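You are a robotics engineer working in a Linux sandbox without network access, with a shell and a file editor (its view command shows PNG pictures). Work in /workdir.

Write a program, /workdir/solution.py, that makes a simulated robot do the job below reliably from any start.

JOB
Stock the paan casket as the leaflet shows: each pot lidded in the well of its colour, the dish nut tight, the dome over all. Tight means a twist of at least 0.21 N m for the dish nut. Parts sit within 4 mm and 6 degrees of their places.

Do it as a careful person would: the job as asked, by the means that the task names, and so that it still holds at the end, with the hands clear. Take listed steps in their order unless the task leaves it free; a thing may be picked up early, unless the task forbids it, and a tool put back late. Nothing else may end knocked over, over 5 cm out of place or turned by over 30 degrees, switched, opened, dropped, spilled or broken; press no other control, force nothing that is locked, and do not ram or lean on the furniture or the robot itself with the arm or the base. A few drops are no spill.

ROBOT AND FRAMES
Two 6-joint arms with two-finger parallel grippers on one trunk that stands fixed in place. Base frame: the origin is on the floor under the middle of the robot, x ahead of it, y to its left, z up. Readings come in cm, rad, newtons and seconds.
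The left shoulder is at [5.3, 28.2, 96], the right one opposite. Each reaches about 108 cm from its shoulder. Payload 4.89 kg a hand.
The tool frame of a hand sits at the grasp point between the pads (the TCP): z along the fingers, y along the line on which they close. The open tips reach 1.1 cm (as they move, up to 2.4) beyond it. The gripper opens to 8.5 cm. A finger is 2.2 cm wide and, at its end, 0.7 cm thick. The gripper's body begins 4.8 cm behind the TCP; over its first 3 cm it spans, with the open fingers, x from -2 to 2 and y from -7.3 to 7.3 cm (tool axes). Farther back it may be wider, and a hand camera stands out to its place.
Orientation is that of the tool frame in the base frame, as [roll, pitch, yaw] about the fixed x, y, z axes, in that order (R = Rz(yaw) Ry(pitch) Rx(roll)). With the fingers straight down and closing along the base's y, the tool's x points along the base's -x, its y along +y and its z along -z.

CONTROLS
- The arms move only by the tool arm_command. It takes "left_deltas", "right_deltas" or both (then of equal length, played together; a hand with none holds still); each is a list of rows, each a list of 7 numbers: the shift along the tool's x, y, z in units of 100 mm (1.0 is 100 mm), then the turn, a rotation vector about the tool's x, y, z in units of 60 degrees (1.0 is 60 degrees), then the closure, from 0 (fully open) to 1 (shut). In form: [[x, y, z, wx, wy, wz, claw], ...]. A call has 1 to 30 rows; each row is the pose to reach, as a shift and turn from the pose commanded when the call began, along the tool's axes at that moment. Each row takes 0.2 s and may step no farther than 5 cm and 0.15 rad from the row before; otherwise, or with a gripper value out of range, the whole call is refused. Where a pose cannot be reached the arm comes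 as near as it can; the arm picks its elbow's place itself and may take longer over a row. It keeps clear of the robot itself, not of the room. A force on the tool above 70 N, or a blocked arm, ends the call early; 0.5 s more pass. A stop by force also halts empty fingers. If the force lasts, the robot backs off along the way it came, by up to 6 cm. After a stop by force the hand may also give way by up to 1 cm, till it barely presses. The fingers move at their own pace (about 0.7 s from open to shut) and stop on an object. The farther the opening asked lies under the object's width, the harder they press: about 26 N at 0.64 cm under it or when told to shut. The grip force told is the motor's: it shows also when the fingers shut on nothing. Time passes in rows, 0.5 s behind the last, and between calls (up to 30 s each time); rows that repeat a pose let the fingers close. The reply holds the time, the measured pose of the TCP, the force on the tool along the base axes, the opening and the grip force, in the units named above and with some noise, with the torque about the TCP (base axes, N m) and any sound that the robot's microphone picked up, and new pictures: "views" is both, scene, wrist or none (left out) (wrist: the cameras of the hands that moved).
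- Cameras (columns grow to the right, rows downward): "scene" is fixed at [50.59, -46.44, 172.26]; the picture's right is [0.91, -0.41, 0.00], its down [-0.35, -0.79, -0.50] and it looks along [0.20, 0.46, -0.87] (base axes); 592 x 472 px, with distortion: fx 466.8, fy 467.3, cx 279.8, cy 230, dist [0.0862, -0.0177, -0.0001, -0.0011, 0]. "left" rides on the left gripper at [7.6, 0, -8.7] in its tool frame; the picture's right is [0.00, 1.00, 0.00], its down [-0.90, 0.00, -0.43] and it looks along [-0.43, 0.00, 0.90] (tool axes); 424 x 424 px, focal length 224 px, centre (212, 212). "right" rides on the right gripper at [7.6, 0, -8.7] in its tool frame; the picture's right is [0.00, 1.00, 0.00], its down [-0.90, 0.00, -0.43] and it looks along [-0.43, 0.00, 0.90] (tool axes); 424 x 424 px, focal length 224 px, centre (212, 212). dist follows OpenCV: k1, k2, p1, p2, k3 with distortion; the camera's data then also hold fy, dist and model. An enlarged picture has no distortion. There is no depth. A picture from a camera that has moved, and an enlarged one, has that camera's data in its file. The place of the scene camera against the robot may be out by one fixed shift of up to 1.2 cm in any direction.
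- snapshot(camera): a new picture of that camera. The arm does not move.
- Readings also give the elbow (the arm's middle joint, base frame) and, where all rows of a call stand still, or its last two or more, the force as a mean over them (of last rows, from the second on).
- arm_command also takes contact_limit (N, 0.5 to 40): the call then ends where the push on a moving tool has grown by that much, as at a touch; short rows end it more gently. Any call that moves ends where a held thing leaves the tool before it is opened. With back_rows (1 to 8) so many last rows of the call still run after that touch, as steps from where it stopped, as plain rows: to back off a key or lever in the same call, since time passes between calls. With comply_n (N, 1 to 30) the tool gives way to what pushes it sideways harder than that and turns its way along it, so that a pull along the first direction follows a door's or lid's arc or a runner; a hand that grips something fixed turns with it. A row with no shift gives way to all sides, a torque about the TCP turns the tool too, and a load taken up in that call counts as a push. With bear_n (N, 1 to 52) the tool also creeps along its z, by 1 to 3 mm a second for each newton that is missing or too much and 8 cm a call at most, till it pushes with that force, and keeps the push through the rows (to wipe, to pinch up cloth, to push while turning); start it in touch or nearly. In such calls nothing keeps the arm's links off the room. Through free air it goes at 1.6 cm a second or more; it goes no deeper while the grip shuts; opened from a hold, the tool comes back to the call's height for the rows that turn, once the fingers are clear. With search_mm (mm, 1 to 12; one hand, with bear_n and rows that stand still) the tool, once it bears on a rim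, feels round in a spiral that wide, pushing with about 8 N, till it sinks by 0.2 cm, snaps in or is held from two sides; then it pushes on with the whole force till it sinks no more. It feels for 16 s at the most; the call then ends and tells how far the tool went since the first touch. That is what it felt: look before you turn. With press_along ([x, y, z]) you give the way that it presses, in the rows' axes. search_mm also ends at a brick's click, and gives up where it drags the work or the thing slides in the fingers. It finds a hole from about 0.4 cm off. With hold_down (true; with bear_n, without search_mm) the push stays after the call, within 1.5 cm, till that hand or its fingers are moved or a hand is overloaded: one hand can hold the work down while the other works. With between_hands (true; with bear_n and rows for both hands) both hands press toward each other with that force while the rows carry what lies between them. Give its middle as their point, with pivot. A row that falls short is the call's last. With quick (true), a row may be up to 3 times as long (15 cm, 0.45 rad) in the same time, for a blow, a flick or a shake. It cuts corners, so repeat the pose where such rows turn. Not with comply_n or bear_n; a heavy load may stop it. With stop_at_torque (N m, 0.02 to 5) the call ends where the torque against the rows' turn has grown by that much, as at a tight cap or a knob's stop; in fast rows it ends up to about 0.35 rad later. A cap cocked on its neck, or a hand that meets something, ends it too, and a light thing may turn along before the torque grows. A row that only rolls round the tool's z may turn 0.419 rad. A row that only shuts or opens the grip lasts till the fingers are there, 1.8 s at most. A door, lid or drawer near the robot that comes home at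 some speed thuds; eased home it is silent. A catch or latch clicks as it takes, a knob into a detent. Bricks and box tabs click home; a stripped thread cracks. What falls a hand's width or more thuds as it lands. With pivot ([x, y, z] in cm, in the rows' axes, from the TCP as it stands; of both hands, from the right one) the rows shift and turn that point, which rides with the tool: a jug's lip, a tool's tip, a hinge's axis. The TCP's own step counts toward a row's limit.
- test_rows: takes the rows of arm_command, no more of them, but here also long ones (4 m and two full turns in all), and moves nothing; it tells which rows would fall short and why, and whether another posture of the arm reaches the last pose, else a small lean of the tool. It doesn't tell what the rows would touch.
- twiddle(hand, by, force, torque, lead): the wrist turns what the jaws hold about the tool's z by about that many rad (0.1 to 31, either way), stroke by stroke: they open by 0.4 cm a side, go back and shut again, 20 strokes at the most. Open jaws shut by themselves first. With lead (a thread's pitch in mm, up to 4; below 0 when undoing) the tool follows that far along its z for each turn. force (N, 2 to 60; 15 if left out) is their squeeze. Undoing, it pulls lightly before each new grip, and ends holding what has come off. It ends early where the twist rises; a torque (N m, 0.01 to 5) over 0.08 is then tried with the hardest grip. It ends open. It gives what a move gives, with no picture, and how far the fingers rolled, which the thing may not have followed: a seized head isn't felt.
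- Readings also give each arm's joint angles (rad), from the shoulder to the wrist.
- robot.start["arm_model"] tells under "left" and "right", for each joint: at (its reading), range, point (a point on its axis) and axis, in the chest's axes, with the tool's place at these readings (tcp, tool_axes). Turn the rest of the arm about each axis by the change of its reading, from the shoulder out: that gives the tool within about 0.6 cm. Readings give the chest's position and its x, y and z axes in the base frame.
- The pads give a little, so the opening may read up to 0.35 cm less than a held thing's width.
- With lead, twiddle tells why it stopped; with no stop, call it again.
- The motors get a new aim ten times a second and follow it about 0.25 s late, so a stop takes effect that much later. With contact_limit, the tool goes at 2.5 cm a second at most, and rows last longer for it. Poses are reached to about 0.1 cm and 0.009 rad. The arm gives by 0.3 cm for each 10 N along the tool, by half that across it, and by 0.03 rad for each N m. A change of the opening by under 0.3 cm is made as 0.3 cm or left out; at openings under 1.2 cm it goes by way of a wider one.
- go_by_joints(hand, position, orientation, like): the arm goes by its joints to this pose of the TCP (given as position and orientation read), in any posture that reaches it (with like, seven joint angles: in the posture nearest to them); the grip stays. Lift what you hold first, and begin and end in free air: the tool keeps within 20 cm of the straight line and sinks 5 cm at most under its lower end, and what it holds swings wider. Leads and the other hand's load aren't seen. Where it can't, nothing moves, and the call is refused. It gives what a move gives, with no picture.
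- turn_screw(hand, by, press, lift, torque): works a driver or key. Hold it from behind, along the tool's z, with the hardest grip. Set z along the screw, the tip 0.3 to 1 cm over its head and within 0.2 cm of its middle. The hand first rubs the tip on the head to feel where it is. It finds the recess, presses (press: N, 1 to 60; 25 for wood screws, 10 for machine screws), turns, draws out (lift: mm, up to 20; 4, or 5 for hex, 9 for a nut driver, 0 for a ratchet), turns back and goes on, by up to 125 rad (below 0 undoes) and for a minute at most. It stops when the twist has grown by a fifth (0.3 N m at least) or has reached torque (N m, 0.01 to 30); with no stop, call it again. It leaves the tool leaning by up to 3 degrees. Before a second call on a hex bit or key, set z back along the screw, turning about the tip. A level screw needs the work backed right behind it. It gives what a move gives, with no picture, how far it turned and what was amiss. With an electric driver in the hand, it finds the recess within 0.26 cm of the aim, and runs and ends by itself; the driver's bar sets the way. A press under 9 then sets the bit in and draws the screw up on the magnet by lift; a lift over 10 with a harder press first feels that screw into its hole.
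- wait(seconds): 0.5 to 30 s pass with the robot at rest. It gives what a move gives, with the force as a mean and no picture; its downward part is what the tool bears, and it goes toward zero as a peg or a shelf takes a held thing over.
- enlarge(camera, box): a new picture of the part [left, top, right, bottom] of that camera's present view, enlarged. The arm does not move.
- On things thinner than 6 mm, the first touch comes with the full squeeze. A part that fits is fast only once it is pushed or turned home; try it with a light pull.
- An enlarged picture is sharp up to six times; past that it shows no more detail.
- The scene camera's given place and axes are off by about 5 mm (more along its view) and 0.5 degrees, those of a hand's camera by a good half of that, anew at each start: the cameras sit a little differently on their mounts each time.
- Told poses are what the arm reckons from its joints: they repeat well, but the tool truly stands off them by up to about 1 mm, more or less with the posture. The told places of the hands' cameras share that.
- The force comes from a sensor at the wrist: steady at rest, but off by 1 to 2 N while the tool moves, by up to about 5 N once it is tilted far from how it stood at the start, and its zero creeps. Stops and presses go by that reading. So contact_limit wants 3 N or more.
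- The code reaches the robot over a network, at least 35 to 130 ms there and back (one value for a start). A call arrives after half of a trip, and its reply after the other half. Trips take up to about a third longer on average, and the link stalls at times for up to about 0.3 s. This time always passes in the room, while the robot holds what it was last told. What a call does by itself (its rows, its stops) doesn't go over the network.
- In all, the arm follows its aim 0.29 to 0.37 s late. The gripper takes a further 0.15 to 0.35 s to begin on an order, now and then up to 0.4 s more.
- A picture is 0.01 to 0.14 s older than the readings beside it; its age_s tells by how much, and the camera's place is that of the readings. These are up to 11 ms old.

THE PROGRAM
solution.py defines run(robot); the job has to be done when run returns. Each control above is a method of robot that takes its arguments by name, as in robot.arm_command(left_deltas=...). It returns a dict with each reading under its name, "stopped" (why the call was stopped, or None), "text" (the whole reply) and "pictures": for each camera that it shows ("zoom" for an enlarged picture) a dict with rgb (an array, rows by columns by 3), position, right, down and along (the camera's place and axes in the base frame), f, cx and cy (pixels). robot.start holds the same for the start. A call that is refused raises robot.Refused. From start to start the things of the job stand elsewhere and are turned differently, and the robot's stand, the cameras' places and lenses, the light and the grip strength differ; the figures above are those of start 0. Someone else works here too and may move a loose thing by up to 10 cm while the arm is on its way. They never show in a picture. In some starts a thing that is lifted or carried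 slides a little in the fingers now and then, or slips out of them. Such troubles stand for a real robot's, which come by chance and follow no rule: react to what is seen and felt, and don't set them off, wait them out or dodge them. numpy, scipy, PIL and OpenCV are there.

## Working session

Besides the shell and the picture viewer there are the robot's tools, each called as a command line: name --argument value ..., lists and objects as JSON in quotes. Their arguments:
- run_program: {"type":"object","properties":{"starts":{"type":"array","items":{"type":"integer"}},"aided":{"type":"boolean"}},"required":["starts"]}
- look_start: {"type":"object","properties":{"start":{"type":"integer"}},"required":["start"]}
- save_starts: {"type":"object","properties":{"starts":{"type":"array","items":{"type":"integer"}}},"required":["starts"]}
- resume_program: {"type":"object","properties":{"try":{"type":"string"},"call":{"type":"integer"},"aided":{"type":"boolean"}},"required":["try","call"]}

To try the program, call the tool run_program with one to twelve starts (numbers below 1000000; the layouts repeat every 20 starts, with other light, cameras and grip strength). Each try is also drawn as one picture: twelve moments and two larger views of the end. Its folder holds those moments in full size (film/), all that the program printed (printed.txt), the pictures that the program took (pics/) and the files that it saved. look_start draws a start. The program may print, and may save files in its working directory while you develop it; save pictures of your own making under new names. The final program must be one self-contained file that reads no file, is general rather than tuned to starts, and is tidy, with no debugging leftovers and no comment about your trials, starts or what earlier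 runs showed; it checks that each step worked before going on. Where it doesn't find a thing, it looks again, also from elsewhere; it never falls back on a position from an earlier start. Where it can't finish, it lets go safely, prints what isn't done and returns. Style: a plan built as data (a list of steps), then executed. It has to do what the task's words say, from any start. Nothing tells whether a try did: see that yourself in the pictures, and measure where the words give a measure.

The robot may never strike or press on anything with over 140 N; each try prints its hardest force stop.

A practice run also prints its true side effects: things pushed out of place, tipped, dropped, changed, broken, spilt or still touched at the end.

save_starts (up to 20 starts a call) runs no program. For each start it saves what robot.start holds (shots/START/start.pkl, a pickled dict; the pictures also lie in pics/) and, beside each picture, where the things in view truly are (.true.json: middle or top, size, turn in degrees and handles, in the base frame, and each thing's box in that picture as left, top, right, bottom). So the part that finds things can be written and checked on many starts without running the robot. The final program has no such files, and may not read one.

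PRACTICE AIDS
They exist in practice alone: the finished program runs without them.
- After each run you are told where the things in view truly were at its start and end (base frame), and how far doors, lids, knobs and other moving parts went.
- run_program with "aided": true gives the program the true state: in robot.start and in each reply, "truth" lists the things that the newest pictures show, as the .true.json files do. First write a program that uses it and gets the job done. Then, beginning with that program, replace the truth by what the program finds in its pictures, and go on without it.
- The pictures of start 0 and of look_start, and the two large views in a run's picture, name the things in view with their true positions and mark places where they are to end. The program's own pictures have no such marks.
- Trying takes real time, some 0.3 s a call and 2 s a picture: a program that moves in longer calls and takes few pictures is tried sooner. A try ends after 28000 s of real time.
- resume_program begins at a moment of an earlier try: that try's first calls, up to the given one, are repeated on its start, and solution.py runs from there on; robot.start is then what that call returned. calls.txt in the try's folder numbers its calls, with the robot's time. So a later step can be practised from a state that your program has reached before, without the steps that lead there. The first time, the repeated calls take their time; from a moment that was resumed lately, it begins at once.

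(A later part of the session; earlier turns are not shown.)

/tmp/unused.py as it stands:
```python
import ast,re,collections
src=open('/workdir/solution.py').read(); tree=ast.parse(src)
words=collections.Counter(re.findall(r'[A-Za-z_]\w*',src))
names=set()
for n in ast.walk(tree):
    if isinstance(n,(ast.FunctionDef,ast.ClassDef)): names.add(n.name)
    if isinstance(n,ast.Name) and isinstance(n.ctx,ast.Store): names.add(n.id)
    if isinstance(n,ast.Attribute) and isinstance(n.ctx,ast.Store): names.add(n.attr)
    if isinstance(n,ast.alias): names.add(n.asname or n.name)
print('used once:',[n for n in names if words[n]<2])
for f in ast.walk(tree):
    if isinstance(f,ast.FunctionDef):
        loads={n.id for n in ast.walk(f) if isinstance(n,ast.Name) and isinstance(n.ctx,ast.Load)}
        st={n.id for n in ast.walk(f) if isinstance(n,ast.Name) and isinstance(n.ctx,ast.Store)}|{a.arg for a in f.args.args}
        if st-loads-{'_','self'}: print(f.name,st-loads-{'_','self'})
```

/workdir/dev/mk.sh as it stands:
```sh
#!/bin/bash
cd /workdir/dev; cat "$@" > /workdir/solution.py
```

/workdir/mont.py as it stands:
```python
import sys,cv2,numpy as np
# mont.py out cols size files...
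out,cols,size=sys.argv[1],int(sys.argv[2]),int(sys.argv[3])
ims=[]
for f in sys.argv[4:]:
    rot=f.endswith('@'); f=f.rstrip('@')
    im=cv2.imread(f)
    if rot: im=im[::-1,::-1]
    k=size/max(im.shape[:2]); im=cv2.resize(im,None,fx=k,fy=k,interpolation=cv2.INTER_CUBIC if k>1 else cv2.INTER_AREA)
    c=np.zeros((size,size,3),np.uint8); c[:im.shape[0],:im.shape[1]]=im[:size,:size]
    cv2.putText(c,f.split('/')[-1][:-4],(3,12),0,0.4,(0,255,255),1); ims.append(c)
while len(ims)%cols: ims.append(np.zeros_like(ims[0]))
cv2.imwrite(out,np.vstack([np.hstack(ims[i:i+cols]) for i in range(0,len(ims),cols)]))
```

run_program --starts '[3001]'

```text
start 3001: the program ran to its end; ended at 271 s after 85 calls; force stops 0; side effects: none; picture: runs/031_start3001/film.png
truly, at the start (base frame, cm): paan casket tray middle [86.9, 5.9, 80.6], turned -15.0 degrees; white pot middle [88.4, -36.8, 78.5], turned -104.0 degrees; pot lid middle [65.2, 40.9, 77.8], turned -108.0 degrees; blue pot middle [66.8, -38.9, 78.2], turned -119.0 degrees; pot lid middle [71.4, 20.8, 77.8], turned -145.0 degrees; red pot middle [73.6, -10.7, 78.2], turned -60.0 degrees; pot lid middle [77.6, 30.3, 78.0], turned -87.0 degrees; green pot middle [84.2, -16.8, 78.5], turned -2.0 degrees; pot lid middle [88.4, 25.6, 78.0], turned -87.0 degrees; yellow pot middle [67.9, -20.9, 78.3], turned 166.0 degrees; pot lid middle [85.0, 31.7, 78.0], turned -87.0 degrees; leaf dish middle [83.8, -27.1, 77.6], turned -92.0 degrees; casket dome middle [82.8, 51.6, 83.6], turned 5.0 degrees; dish nut middle [86.0, -10.2, 77.3], turned -2.0 degrees; pot board middle [79.5, -27.0, 76.4], turned -92.0 degrees; dome board middle [77.2, 36.8, 76.4], turned -87.0 degrees
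truly, at the end (base frame, cm): paan casket tray middle [86.9, 5.9, 80.6], turned -15.0 degrees; white pot middle [88.4, -36.8, 78.5], turned -104.0 degrees; pot lid middle [65.2, 40.9, 77.8], turned -108.0 degrees; pot lid middle [71.4, 20.8, 77.8], turned -145.0 degrees; red pot middle [73.6, -10.7, 78.2], turned -60.0 degrees; pot lid middle [77.6, 30.3, 78.0], turned -87.0 degrees; green pot middle [84.2, -16.8, 78.5], turned -2.0 degrees; pot lid middle [88.4, 25.6, 78.0], turned -87.0 degrees; yellow pot middle [67.9, -20.9, 78.3], turned 166.0 degrees; pot lid middle [85.0, 31.7, 78.0], turned -87.0 degrees; leaf dish middle [83.8, -27.1, 77.6], turned -92.0 degrees; casket dome middle [82.8, 51.6, 83.6], turned 5.0 degrees; dish nut middle [86.0, -10.2, 77.3], turned -2.0 degrees; pot board middle [79.5, -27.0, 76.4], turned -92.0 degrees; steel cup of fennel seeds middle [108.0, -25.0, 78.0], turned -90.0 degrees; leaflet middle [111.5, 6.5, 89.3], turned -86.0 degrees
find the parts: the tray isn't where it was
done at 270.7 s, calls 85 cpu 89
```

```bash
cd /workdir/dev; ./mk.sh p1_geometry.py p2_vision.py p3_arm.py p4_job.py; awk 'length>120' ../solution.py; ./py /tmp/unused.py; R=$(ls -d /workdir/runs/*_start3001 | tail -1); echo $R; grep "TROUBLE\|> scan\|> recover\|look .*tray\|= <nut" $R/log.txt | sed 's/ c\[[^]]*\]//g; s/  */ /g' | cut -c1-110 | tail -14
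```

```text
used once: []
/workdir/runs/031_start3001
 55.5 #23 look left <tray [86.64 5.81 81.22] t0 s0.74> moved [-0.37 -0. 0.5 ] 
 59.0 #25 look left <tray [86.81 5.63 81.1 ] t0 s0.69> moved [-0.2 -0.18 0.38] 
 64.1 #27 look left <tray [87.23 5.82 81.17] t0 s0.78> moved [0.23 0. 0.46] 
 64.1 #27 > scan right [ 79.16 -24.06 80.47] 0 5
 73.6 #30 > scan left [79.16 35.94 80.47] 0 5
 169.5 #59 > scan right [ 79.16 -24.06 80.47] -35 18
 177.4 #62 > scan left [79.16 35.94 80.47] 35 18
 188.6 #65 > scan right [82.16 -0.06 80.47] 20 8
 203.1 #69 TROUBLE the tray isn't where it was
 203.1 #69 > recover
 211.6 #73 look right <tray [86.98 5.81 80.75] t0 s0.77> moved [ 0.06 0.09 -0.03] 
 211.6 #73 > scan right [ 79.16 -24.06 80.47] 0 5
 215.8 #75 > scan left [79.16 35.94 80.47] 0 5
 270.7 #85 = <nut [ 86.1 -10.27 77.39] t90 s0.65> 
```

```bash
cd /workdir; cp solution.py dev/old/final_candidate2.py; tail -32 solution.py; grep -c "development harness" solution.py
```

```text
    Step("screw the nut on tight", Job.tighten, tries=8),
    Step("slide the tray back", Job.slide_tray_back, tries=2, needed=False),
    Step("put the dome over all", Job.fill, ([DOME_SEAT],)),
    Step("take the hands away", Job.clear_hands, tries=2),
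]


def perform(job, step):
    """Does one step, starting afresh after each trouble; tells whether it worked."""
    searches_in_vain = 0
    for attempt in range(step.tries):
        try:
            if attempt:
                job.recover()
            step.action(job, *step.arguments)
            return True
        except Exception as trouble:    # whatever went wrong, a part may still be in the fingers
            print(f"{step.text}: {trouble}")
            searches_in_vain += isinstance(trouble, Missing)
            if searches_in_vain > 1:
                break
    return False


def run(robot):
    job = Job(robot)
    for number, step in enumerate(PLAN):
        if not perform(job, step) and step.needed:
            print("not done:", "; ".join(left.text for left in PLAN[number:-1]))
            perform(job, Step("let go", Job.stand_down, tries=1))
            return
    print("the casket is stocked and closed")
0
```

run_program --starts '[3010,3011,3012,3013,3014,3015,3016,3017,3018,3021]'

```text
start 3010: the program ran to its end; ended at 1069 s after 421 calls; force stops 0; side effects: none; picture: runs/032_start3010/film.png
truly, at the start (base frame, cm): paan casket tray middle [77.8, 0.7, 80.6], turned 12.0 degrees; white pot middle [75.7, -22.1, 78.5], turned -180.0 degrees; pot lid middle [58.5, 39.7, 78.0], turned 11.0 degrees; blue pot middle [60.6, -43.2, 78.5], turned -88.0 degrees; pot lid middle [65.5, 15.2, 78.0], turned -95.0 degrees; red pot middle [55.1, -14.9, 77.7], turned -113.0 degrees; pot lid middle [68.2, 28.5, 78.0], turned -149.0 degrees; green pot middle [73.9, -15.2, 78.1], turned 36.0 degrees; pot lid middle [74.4, 18.5, 78.0], turned -15.0 degrees; yellow pot middle [62.4, -19.9, 78.5], turned -41.0 degrees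; pot lid middle [54.9, 31.4, 77.7], turned -99.0 degrees; leaf dish middle [70.5, -34.8, 77.6], turned 98.0 degrees; casket dome middle [73.9, 43.2, 83.6], turned -82.0 degrees; dish nut middle [73.6, -45.4, 77.5], turned 78.0 degrees; pot board middle [67.8, -31.9, 76.4], turned -88.0 degrees; dome board middle [67.0, 30.0, 76.4], turned -90.0 degrees
truly, at the end (base frame, cm): paan casket tray middle [77.8, 0.8, 80.6], turned 7.0 degrees; white pot middle [77.2, 5.7, 78.2], turned -89.0 degrees; pot lid middle [77.1, 5.7, 80.5], turned -40.0 degrees; blue pot middle [72.9, 1.8, 78.2], turned -72.0 degrees; pot lid middle [73.0, 1.8, 80.5], turned -109.0 degrees; pot lid middle [82.3, 2.9, 80.5], turned -27.0 degrees; yellow pot middle [82.2, 2.9, 78.2], turned -33.0 degrees; leaf dish middle [77.8, 0.8, 83.2], turned 129.0 degrees; casket dome middle [77.8, 0.7, 83.5], turned -112.0 degrees; dish nut middle [77.8, 0.8, 84.7], turned 96.0 degrees; pot board middle [67.8, -31.9, 76.4], turned -88.0 degrees; dome board middle [67.0, 30.0, 76.4], turned -90.0 degrees
put each pot into the well of its colour: the fingers didn't close on a part 4.05 cm wide
the casket is stocked and closed

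start 3011: the program ran to its end; ended at 1375 s after 521 calls; force stops 0; side effects: none; picture: runs/032_start3011/film.png
truly, at the start (base frame, cm): paan casket tray middle [75.2, -9.9, 80.6], turned -98.0 degrees; white pot middle [56.1, -36.0, 78.2], turned 170.0 degrees; pot lid middle [59.6, 14.9, 78.0], turned -92.0 degrees; blue pot middle [55.7, -28.8, 78.2], turned 127.0 degrees; pot lid middle [56.9, 4.6, 77.8], turned -169.0 degrees; red pot middle [64.0, -24.2, 78.2], turned 123.0 degrees; pot lid middle [67.1, 13.7, 78.0], turned -92.0 degrees; green pot middle [71.1, -26.5, 78.5], turned -61.0 degrees; pot lid middle [65.5, 5.6, 78.0], turned -62.0 degrees; yellow pot middle [70.6, -56.1, 78.3], turned 87.0 degrees; pot lid middle [77.6, 8.1, 78.0], turned -146.0 degrees; leaf dish middle [62.6, -45.5, 77.6], turned -178.0 degrees; casket dome middle [69.6, 34.6, 83.8], turned -108.0 degrees; dish nut middle [76.5, -51.5, 77.5], turned -171.0 degrees; pot board middle [68.2, -40.4, 76.4], turned -89.0 degrees; dome board middle [67.3, 20.2, 76.4], turned -92.0 degrees
truly, at the end (base frame, cm): paan casket tray middle [75.2, -9.9, 80.6], turned -99.0 degrees; pot lid middle [70.9, -12.2, 80.5], turned -151.0 degrees; blue pot middle [77.4, -5.5, 78.2], turned 176.0 degrees; red pot middle [71.7, -6.6, 78.2], turned -11.0 degrees; pot lid middle [71.7, -6.6, 80.5], turned -108.0 degrees; green pot middle [70.8, -12.2, 78.2], turned -51.0 degrees; pot lid middle [77.3, -5.5, 80.5], turned -114.0 degrees; leaf dish middle [75.2, -9.8, 83.2], turned -142.0 degrees; casket dome middle [75.2, -9.9, 83.5], turned -141.0 degrees; dish nut middle [75.2, -9.9, 84.7], turned -141.0 degrees; pot board middle [68.6, -40.3, 76.4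], turned -89.0 degrees
put a lid on each pot: the fingers didn't close on a part 1.34 cm wide
put a lid on each pot: the lift was stopped (stopped in row 8 (left hand): the held thing left the tool; the commanded pose is now the measured one)
put the leaf dish onto the post: the lift was stopped (stopped in row 7 (right hand): the held thing left the tool; the commanded pose is now the measured one)
screw the nut on tight: the right arm fell short of its goal (stopped in row 6 (right hand): the held thing left the tool; the commanded pose is now the measured one)
the casket is stocked and closed

start 3012: the program ran to its end; ended at 1149 s after 437 calls; force stops 0; side effects: none; picture: runs/032_start3012/film.png
truly, at the start (base frame, cm): paan casket tray middle [78.9, -1.2, 80.6], turned 175.0 degrees; white pot middle [73.5, -46.8, 78.5], turned -118.0 degrees; pot lid middle [55.2, 17.4, 77.8], turned 140.0 degrees; blue pot middle [57.4, -50.3, 78.5], turned 47.0 degrees; pot lid middle [64.7, 9.2, 77.8], turned 171.0 degrees; red pot middle [62.2, -22.7, 78.5], turned -23.0 degrees; pot lid middle [65.8, 16.1, 78.0], turned 170.0 degrees; green pot middle [76.3, -22.1, 78.5], turned -96.0 degrees; pot lid middle [55.3, 10.6, 77.8], turned -8.0 degrees; yellow pot middle [54.5, -35.7, 78.2], turned 106.0 degrees; pot lid middle [74.5, 19.5, 78.0], turned -90.0 degrees; leaf dish middle [70.8, -35.3, 77.6], turned -88.0 degrees; casket dome middle [60.3, 33.6, 83.8], turned -177.0 degrees; dish nut middle [70.3, -19.6, 77.1], turned 56.0 degrees; dome board middle [67.0, 25.0, 76.4], turned -90.0 degrees; pot board middle [66.5, -35.4, 76.4], turned -88.0 degrees
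truly, at the end (base frame, cm): paan casket tray middle [78.8, -1.3, 80.6], turned 175.0 degrees; pot lid middle [74.1, -2.3, 80.5], turned 126.0 degrees; red pot middle [82.1, 2.4, 78.2], turned 34.0 degrees; pot lid middle [76.4, 3.0, 80.5], turned 168.0 degrees; green pot middle [76.4, 3.0, 78.2], turned -145.0 degrees; yellow pot middle [74.1, -2.4, 78.2], turned 117.0 degrees; pot lid middle [82.1, 2.4, 80.5], turned -78.0 degrees; leaf dish middle [78.9, -1.2, 83.2], turned -47.0 degrees; casket dome middle [78.9, -1.3, 83.5], turned 153.0 degrees; dish nut middle [78.8, -1.3, 84.7], turned 162.0 degrees; pot board middle [66.5, -35.4, 76.4], turned -88.0 degrees; dome board middle [67.0, 25.0, 76.4], turned -90.0 degrees
screw the nut on tight: the lift was stopped (stopped in row 11 (right hand): the held thing left the tool; the commanded pose is now the measured one)
the casket is stocked and closed

start 3013: the program ran to its end; ended at 1185 s after 452 calls; force stops 0; side effects: none; picture: runs/032_start3013/film.png
truly, at the start (base frame, cm): paan casket tray middle [75.3, 5.2, 80.6], turned -97.0 degrees; white pot middle [63.1, -36.5, 78.5], turned -80.0 degrees; pot lid middle [69.7, 22.5, 78.0], turned -173.0 degrees; blue pot middle [55.1, -39.5, 78.2], turned -29.0 degrees; pot lid middle [76.6, 21.0, 77.8], turned 110.0 degrees; red pot middle [63.0, -13.4, 78.5], turned 148.0 degrees; pot lid middle [55.3, 32.4, 77.7], turned -168.0 degrees; green pot middle [69.6, -12.2, 78.5], turned -106.0 degrees; pot lid middle [56.4, 22.0, 78.0], turned -74.0 degrees; yellow pot middle [60.8, -30.3, 78.5], turned -155.0 degrees; pot lid middle [73.2, 31.5, 78.0], turned -84.0 degrees; leaf dish middle [71.0, -23.4, 77.6],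 turned -89.0 degrees; casket dome middle [65.3, 50.1, 83.8], turned -156.0 degrees; dish nut middle [78.5, -35.0, 77.2], turned 108.0 degrees; pot board middle [66.7, -23.5, 76.4], turned -89.0 degrees; dome board middle [67.2, 36.7, 76.4], turned -90.0 degrees
truly, at the end (base frame, cm): paan casket tray middle [75.3, 5.2, 80.6], turned -105.0 degrees; pot lid middle [78.0, 9.3, 80.5], turned -156.0 degrees; blue pot middle [78.0, 9.3, 78.2], turned -19.0 degrees; red pot middle [72.1, 9.1, 78.2], turned 67.0 degrees; pot lid middle [70.7, 3.3, 80.5], turned 168.0 degrees; green pot middle [70.7, 3.4, 78.2], turned -99.0 degrees; pot lid middle [72.1, 9.0, 80.5], turned -88.0 degrees; leaf dish middle [75.4, 5.2, 83.2], turned -77.0 degrees; casket dome middle [75.3, 5.2, 83.5], turned 166.0 degrees; dish nut middle [75.3, 5.2, 84.7], turned 120.0 degrees; dome board middle [67.2, 36.7, 76.4], turned -90.0 degrees; pot board middle [66.7, -23.5, 76.4], turned -89.0 degrees
put a lid on each pot: the lift was stopped (stopped in row 9 (left hand): the held thing left the tool; the commanded pose is now the measured one)
the casket is stocked and closed

start 3014: the program ran to its end; ended at 1213 s after 451 calls; force stops 0; side effects: none; picture: runs/032_start3014/film.png
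truly, at the start (base frame, cm): paan casket tray middle [73.6, -5.6, 80.6], turned -160.0 degrees; white pot middle [65.8, -29.3, 78.5], turned -117.0 degrees; pot lid middle [65.7, 19.5, 78.0], turned 87.0 degrees; blue pot middle [71.6, -44.7, 78.5], turned -112.0 degrees; pot lid middle [68.1, 12.5, 78.0], turned 82.0 degrees; red pot middle [62.3, -23.0, 78.3], turned -73.0 degrees; pot lid middle [72.0, 23.0, 78.0], turned -137.0 degrees; green pot middle [78.5, -23.3, 78.5], turned 64.0 degrees; pot lid middle [79.4, 13.9, 78.0], turned -163.0 degrees; yellow pot middle [62.3, -36.7, 78.2], turned 139.0 degrees; pot lid middle [80.2, 23.2, 78.0], turned -82.0 degrees; leaf dish middle [83.2, -36.0, 77.6], turned 162.0 degrees; casket dome middle [65.3, 38.7, 83.8], turned -114.0 degrees; dish nut middle [77.6, -49.5, 77.1], turned -12.0 degrees; pot board middle [74.4, -34.0, 76.4], turned -89.0 degrees; dome board middle [72.0, 27.7, 76.4], turned -82.0 degrees
truly, at the end (base frame, cm): paan casket tray middle [73.6, -5.7, 80.6], turned -167.0 degrees; pot lid middle [75.4, -1.1, 80.5], turned 28.0 degrees; pot lid middle [69.9, -2.5, 80.5], turned 72.0 degrees; red pot middle [75.4, -1.1, 78.2], turned -6.0 degrees; pot lid middle [69.3, -8.3, 80.5], turned -99.0 degrees; green pot middle [69.9, -2.5, 78.2], turned 34.0 degrees; yellow pot middle [69.4, -8.3, 78.2], turned 171.0 degrees; leaf dish middle [73.5, -5.8, 83.2], turned 179.0 degrees; casket dome middle [73.6, -5.6, 83.5], turned -149.0 degrees; dish nut middle [73.6, -5.7, 84.7], turned 70.0 degrees; pot board middle [74.4, -34.0, 76.4], turned -89.0 degrees
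put each pot into the well of its colour: the lift was stopped (stopped in row 12 (right hand): the held thing left the tool; the commanded pose is now the measured one)
put a lid on each pot: the fingers didn't close on a part 1.34 cm wide
the casket is stocked and closed

start 3015: the program ran to its end; ended at 1030 s after 405 calls; force stops 0; side effects: none; picture: runs/032_start3015/film.png
truly, at the start (base frame, cm): paan casket tray middle [76.8, -9.0, 80.6], turned -147.0 degrees; white pot middle [72.2, -26.7, 78.5], turned -126.0 degrees; pot lid middle [64.5, 14.5, 78.0], turned -90.0 degrees; blue pot middle [68.1, -50.9, 78.5], turned 36.0 degrees; pot lid middle [82.2, 9.8, 78.0], turned -86.0 degrees; red pot middle [64.8, -29.5, 78.5], turned -122.0 degrees; pot lid middle [71.5, 16.8, 78.0], turned -51.0 degrees; green pot middle [79.6, -27.1, 78.5], turned 57.0 degrees; pot lid middle [76.5, 8.0, 78.0], turned -90.0 degrees; yellow pot middle [64.4, -40.4, 78.5], turned 6.0 degrees; pot lid middle [84.2, 18.8, 77.7], turned -26.0 degrees; leaf dish middle [81.6, -42.8, 77.5], turned 85.0 degrees; casket dome middle [74.1, 30.9, 83.8], turned -2.0 degrees; dish nut middle [61.8, -48.8, 77.5], turned 157.0 degrees; pot board middle [70.2, -41.3, 76.4], turned -89.0 degrees; dome board middle [72.0, 20.0, 76.4], turned -90.0 degrees
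truly, at the end (base frame, cm): paan casket tray middle [76.7, -9.0, 80.6], turned -148.0 degrees; pot lid middle [77.0, -4.0, 80.5], turned -125.0 degrees; red pot middle [77.0, -4.0, 78.2], turned 145.0 degrees; pot lid middle [73.6, -12.8, 80.5], turned -80.0 degrees; green pot middle [72.1, -7.2, 78.2], turned 19.0 degrees; pot lid middle [72.0, -7.2, 80.5], turned -96.0 degrees; yellow pot middle [73.6, -12.8, 78.2], turned 53.0 degrees; leaf dish middle [76.7, -8.9, 83.2], turned 83.0 degrees; casket dome middle [76.7, -8.9, 83.5], turned -31.0 degrees; dish nut middle [76.7, -9.0, 84.7], turned 176.0 degrees; pot board middle [70.2, -41.3, 76.4], turned -89.0 degrees
the casket is stocked and closed

start 3016: the program ran to its end; ended at 1198 s after 470 calls; force stops 0; side effects: none; picture: runs/032_start3016/film.png
truly, at the start (base frame, cm): paan casket tray middle [70.8, 2.5, 80.6], turned -91.0 degrees; white pot middle [58.2, -26.6, 78.5], turned -17.0 degrees; pot lid middle [55.5, 17.6, 77.7], turned 1.0 degrees; blue pot middle [51.5, -41.9, 78.5], turned 129.0 degrees; pot lid middle [72.2, 19.5, 78.0], turned -110.0 degrees; red pot middle [51.3, -19.6, 78.5], turned -97.0 degrees; pot lid middle [74.0, 33.8, 77.7], turned 97.0 degrees; green pot middle [63.3, -15.4, 78.5], turned 42.0 degrees; pot lid middle [58.7, 29.0, 78.0], turned -49.0 degrees; yellow pot middle [54.5, -33.7, 78.5], turned -90.0 degrees; pot lid middle [69.3, 27.9, 78.0], turned -91.0 degrees; leaf dish middle [72.9, -32.0, 77.6], turned -1.0 degrees; casket dome middle [57.9, 44.8, 83.8], turned -168.0 degrees; dish nut middle [64.7, -45.9, 76.8], turned -157.0 degrees; dome board middle [61.9, 33.6, 76.4], turned -91.0 degrees; pot board middle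 [62.0, -30.0, 76.4], turned -90.0 degrees
truly, at the end (base frame, cm): paan casket tray middle [70.8, 2.5, 80.6], turned -101.0 degrees; pot lid middle [66.2, 0.4, 80.5], turned 73.0 degrees; blue pot middle [73.1, 6.8, 78.2], turned -93.0 degrees; red pot middle [67.4, 6.1, 78.2], turned -152.0 degrees; green pot middle [66.2, 0.4, 78.2], turned 40.0 degrees; pot lid middle [67.3, 6.1, 80.5], turned -81.0 degrees; pot lid middle [73.1, 6.8, 80.5], turned -75.0 degrees; leaf dish middle [70.7, 2.5, 83.2], turned 32.0 degrees; casket dome middle [70.7, 2.5, 83.5], turned 152.0 degrees; dish nut middle [70.8, 2.5, 84.7], turned -62.0 degrees; dome board middle [61.9, 33.6, 76.4], turned -91.0 degrees; pot board middle [62.0, -30.0, 76.4], turned -90.0 degrees
put each pot into the well of its colour: the fingers didn't close on a part 4.05 cm wide
put each pot into the well of its colour: the lift was stopped (stopped in row 8 (right hand): the held thing left the tool; the commanded pose is now the measured one)
put each pot into the well of its colour: the right arm fell short of its goal (stopped in row 23 (right hand): the held thing left the tool; the commanded pose is now the measured one)
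the casket is stocked and closed

start 3017: the program ran to its end; ended at 1068 s after 421 calls; force stops 0; side effects: none; picture: runs/032_start3017/film.png
truly, at the start (base frame, cm): paan casket tray middle [75.9, 9.1, 80.6], turned -44.0 degrees; white pot middle [80.2, -33.9, 78.5], turned -49.0 degrees; pot lid middle [60.2, 28.4, 77.7], turned 107.0 degrees; blue pot middle [62.3, -28.0, 78.5], turned 180.0 degrees; pot lid middle [67.6, 28.8, 78.0], turned -90.0 degrees; red pot middle [71.0, -33.6, 78.5], turned 110.0 degrees; pot lid middle [73.8, 33.6, 78.0], turned -8.0 degrees; green pot middle [71.9, -11.0, 78.5], turned -94.0 degrees; pot lid middle [75.8, 26.9, 78.0], turned -97.0 degrees; yellow pot middle [59.8, -9.6, 78.2], turned -121.0 degrees; pot lid middle [82.2, 28.4, 78.0], turned 28.0 degrees; leaf dish middle [83.0, -19.6, 77.5], turned 170.0 degrees; casket dome middle [71.3, 54.8, 83.8], turned -49.0 degrees; dish nut middle [65.4, -16.3, 77.5], turned 103.0 degrees; dome board middle [72.2, 40.8, 76.4], turned -90.0 degrees; pot board middle [71.4, -22.1, 76.4], turned -94.0 degrees
truly, at the end (base frame, cm): paan casket tray middle [75.9, 9.0, 80.6], turned -44.0 degrees; white pot middle [79.2, 12.5, 78.2], turned -14.0 degrees; blue pot middle [73.5, 13.4, 78.2], turned -77.0 degrees; pot lid middle [73.5, 13.3, 80.5], turned -111.0 degrees; red pot middle [71.0, 8.2, 78.2], turned 140.0 degrees; pot lid middle [79.2, 12.5, 80.5], turned -11.0 degrees; pot lid middle [71.0, 8.2, 80.5], turned -115.0 degrees; leaf dish middle [75.9, 9.0, 83.2], turned -159.0 degrees; casket dome middle [75.9, 9.0, 83.5], turned -88.0 degrees; dish nut middle [75.9, 9.0, 84.7], turned 106.0 degrees; dome board middle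 [72.2, 40.8, 76.4], turned -90.0 degrees
put a lid on each pot: the fingers didn't close on a part 1.34 cm wide
the casket is stocked and closed

start 3018: the program ran to its end; ended at 1088 s after 425 calls; force stops 0; side effects: none; picture: runs/032_start3018/film.png
truly, at the start (base frame, cm): paan casket tray middle [87.1, 3.0, 80.6], turned 176.0 degrees; white pot middle [72.7, -18.4, 78.5], turned 121.0 degrees; pot lid middle [68.9, 29.4, 78.0], turned -96.0 degrees; blue pot middle [67.7, -38.1, 78.5], turned 179.0 degrees; pot lid middle [67.0, 21.7, 78.0], turned -167.0 degrees; red pot middle [65.6, -15.9, 78.2], turned -97.0 degrees; pot lid middle [80.1, 30.1, 78.0], turned 70.0 degrees; green pot middle [84.4, -16.1, 78.5], turned -16.0 degrees; pot lid middle [80.1, 21.7, 78.0], turned -96.0 degrees; yellow pot middle [87.2, -41.5, 78.3], turned 164.0 degrees; pot lid middle [86.8, 24.8, 78.0], turned 128.0 degrees; leaf dish middle [83.7, -29.3, 77.6], turned -177.0 degrees; casket dome middle [77.9, 44.3, 83.8], turned -27.0 degrees; dish nut middle [79.6, -44.2, 77.5], turned -173.0 degrees; dome board middle [76.9, 34.1, 76.4], turned -96.0 degrees; pot board middle [76.5, -29.2, 76.4], turned -95.0 degrees
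truly, at the end (base frame, cm): paan casket tray middle [83.2, 3.0, 80.6], turned 162.0 degrees; pot lid middle [81.7, 7.6, 80.5], turned -124.0 degrees; pot lid middle [78.3, 2.9, 80.5], turned 169.0 degrees; red pot middle [87.1, 5.9, 78.2], turned 126.0 degrees; green pot middle [81.6, 7.6, 78.2], turned -81.0 degrees; pot lid middle [87.2, 5.8, 80.5], turned -100.0 degrees; yellow pot middle [78.3, 2.9, 78.2], turned 171.0 degrees; leaf dish middle [83.3, 3.0, 83.2], turned -151.0 degrees; casket dome middle [83.2, 3.0, 83.5], turned -57.0 degrees; dish nut middle [83.2, 3.0, 84.7], turned -159.0 degrees
the casket is stocked and closed

start 3021: the program ran to its end; ended at 2567 s after 703 calls; force stops 0; side effects: none; picture: runs/032_start3021/film.png
truly, at the start (base frame, cm): paan casket tray middle [86.9, 5.9, 80.6], turned -15.0 degrees; white pot middle [88.4, -36.8, 78.5], turned -104.0 degrees; pot lid middle [65.2, 40.9, 77.8], turned -108.0 degrees; blue pot middle [66.8, -38.9, 78.2], turned -119.0 degrees; pot lid middle [71.4, 20.8, 77.8], turned -145.0 degrees; red pot middle [73.6, -10.7, 78.2], turned -60.0 degrees; pot lid middle [77.6, 30.3, 78.0], turned -87.0 degrees; green pot middle [84.2, -16.8, 78.5], turned -2.0 degrees; pot lid middle [88.4, 25.6, 78.0], turned -87.0 degrees; yellow pot middle [67.9, -20.9, 78.3], turned 166.0 degrees; pot lid middle [85.0, 31.7, 78.0], turned -87.0 degrees; leaf dish middle [83.8, -27.1, 77.6], turned -92.0 degrees; casket dome middle [82.8, 51.6, 83.6], turned 5.0 degrees; dish nut middle [86.0, -10.2, 77.3], turned -2.0 degrees; dome board middle [77.2, 36.8, 76.4], turned -87.0 degrees; pot board middle [79.5, -27.0, 76.4], turned -92.0 degrees
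truly, at the end (base frame, cm): paan casket tray middle [83.8, -3.7, 80.6], turned -30.0 degrees; white pot middle [86.3, 0.6, 78.2], turned -53.0 degrees; pot lid middle [79.3, -5.7, 80.5], turned -134.0 degrees; blue pot middle [80.5, 0.1, 78.2], turned -150.0 degrees; pot lid middle [84.3, -8.5, 80.5], turned -89.0 degrees; red pot middle [79.3, -5.6, 78.2], turned -125.0 degrees; pot lid middle [86.2, 0.7, 80.5], turned -164.0 degrees; green pot middle [84.3, -8.5, 78.2], turned -78.0 degrees; pot lid middle [88.5, -4.6, 80.5], turned -111.0 degrees; yellow pot middle [88.6, -4.6, 78.2], turned 160.0 degrees; pot lid middle [80.4, 0.1, 80.5], turned -122.0 degrees; leaf dish middle [83.8, -3.7, 83.2], turned -86.0 degrees; casket dome middle [82.8, 51.6, 83.6], turned 5.0 degrees; dish nut middle [82.5, 3.1, 77.4], turned 49.0 degrees
screw the nut on tight: the tray isn't to be seen
screw the nut on tight: the tray didn't slide to where it should
screw the nut on tight: the nut isn't on the post
screw the nut on tight: not found: nut
screw the nut on tight: not found: nut
not done: screw the nut on tight; slide the tray back; put the dome over all
```

```bash
cd /workdir/dev; R=/workdir/runs/032_start3021; grep -n "twiddle" $R/calls.txt; ls $R/pics/*.png | wc -l; cat $R/printed.txt; ls $R/pics/*.png | xargs -n1 basename | sed 's/.png//; s/_zoom//' | sort -n | awk -F_ '$1>330' | tr '\n' ' '
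```

```text
291
screw the nut on tight: the tray isn't to be seen
screw the nut on tight: the tray didn't slide to where it should
screw the nut on tight: the nut isn't on the post
screw the nut on tight: not found: nut
screw the nut on tight: not found: nut
not done: screw the nut on tight; slide the tray back; put the dome over all
331 332 334_left 337 343 345 346 348 351 352 357 358 360_left 362 368 370 371 373 377 378 382 383 387_right 389 395 398 399 401 405 406 410 411 413_right 415 422 425 426 428 432 433 436 437 442_left 444_left 446_left 456_right 458 460_right 461 462 463 464 465 469 473 475 477 479 489 492_right 494 496 497 499_right 501 503_right 504 505 506 507 508 512 517 519 521 523 527 529 531 533 537 539 543 545 547 549 552 555 557 560 563 566 569 572 574 576 578 581 583 585 587 589 592 595 597 601 603 606 608 613 615 618 620 622 624 626 630 632 634 636 639_right 641 644_right 645 646 647 648 649 652 654 658 660 662 665 668 670 672 674 676 678 681 683 687 689 692 695 697 699 701 705 708 711 714 716 719 721 723 725 727 730 732 734 740 742 744 746 749 751 754 756 758 760 762 764 766 
```

View /workdir/runs/032_start3021/film.png

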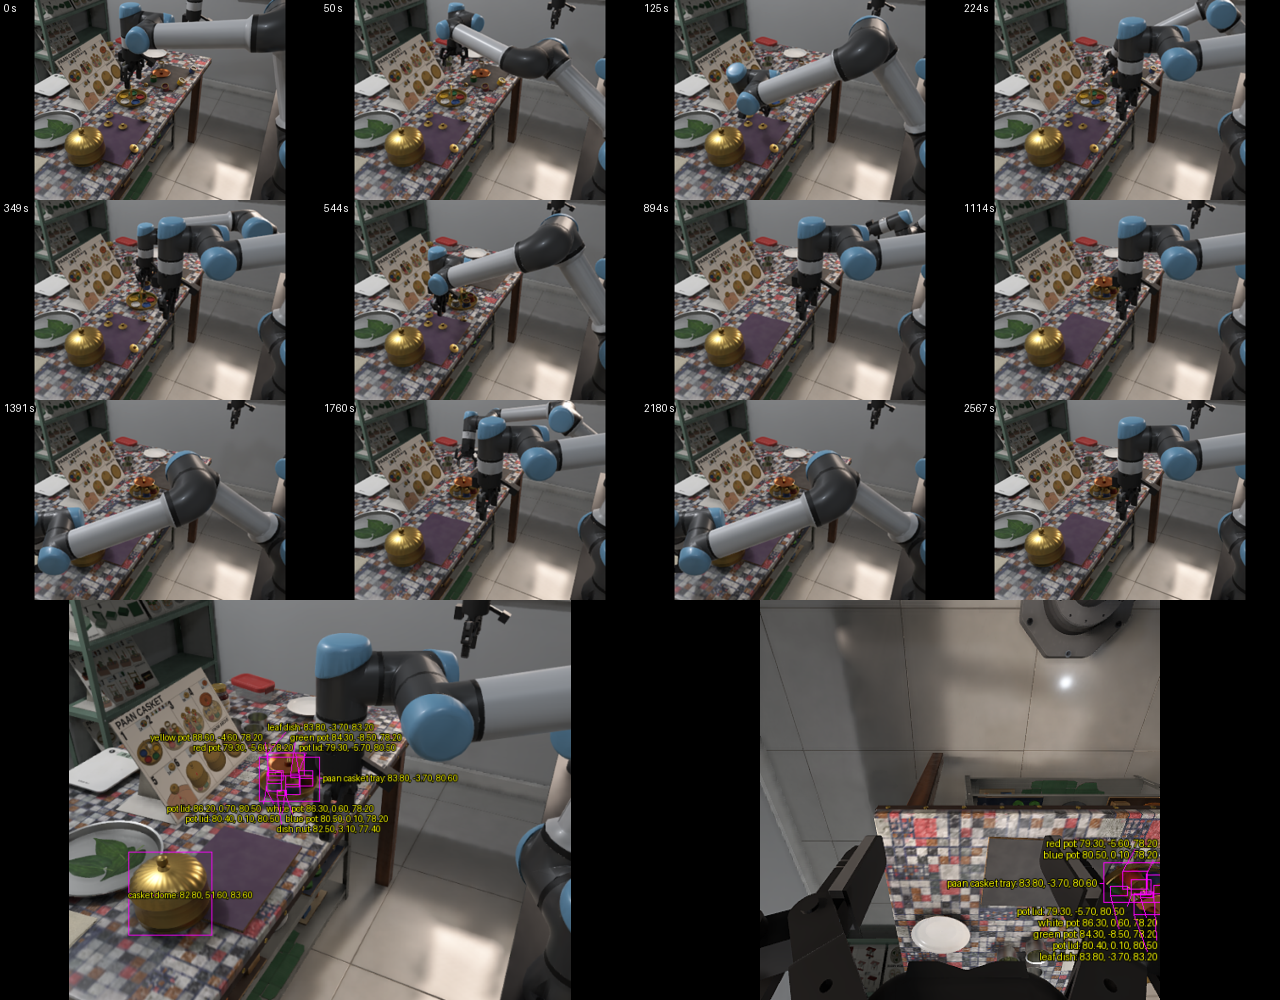

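```bash
cd /workdir/dev; P=/workdir/runs/032_start3021/pics; ./py ../mont.py /tmp/m2.png 8 240 $(ls $P/*.png | awk -F/ '{split($NF,a,"_"); if (a[1]>=395 && a[1]<=523) print}')
```

```text
(no output)
```

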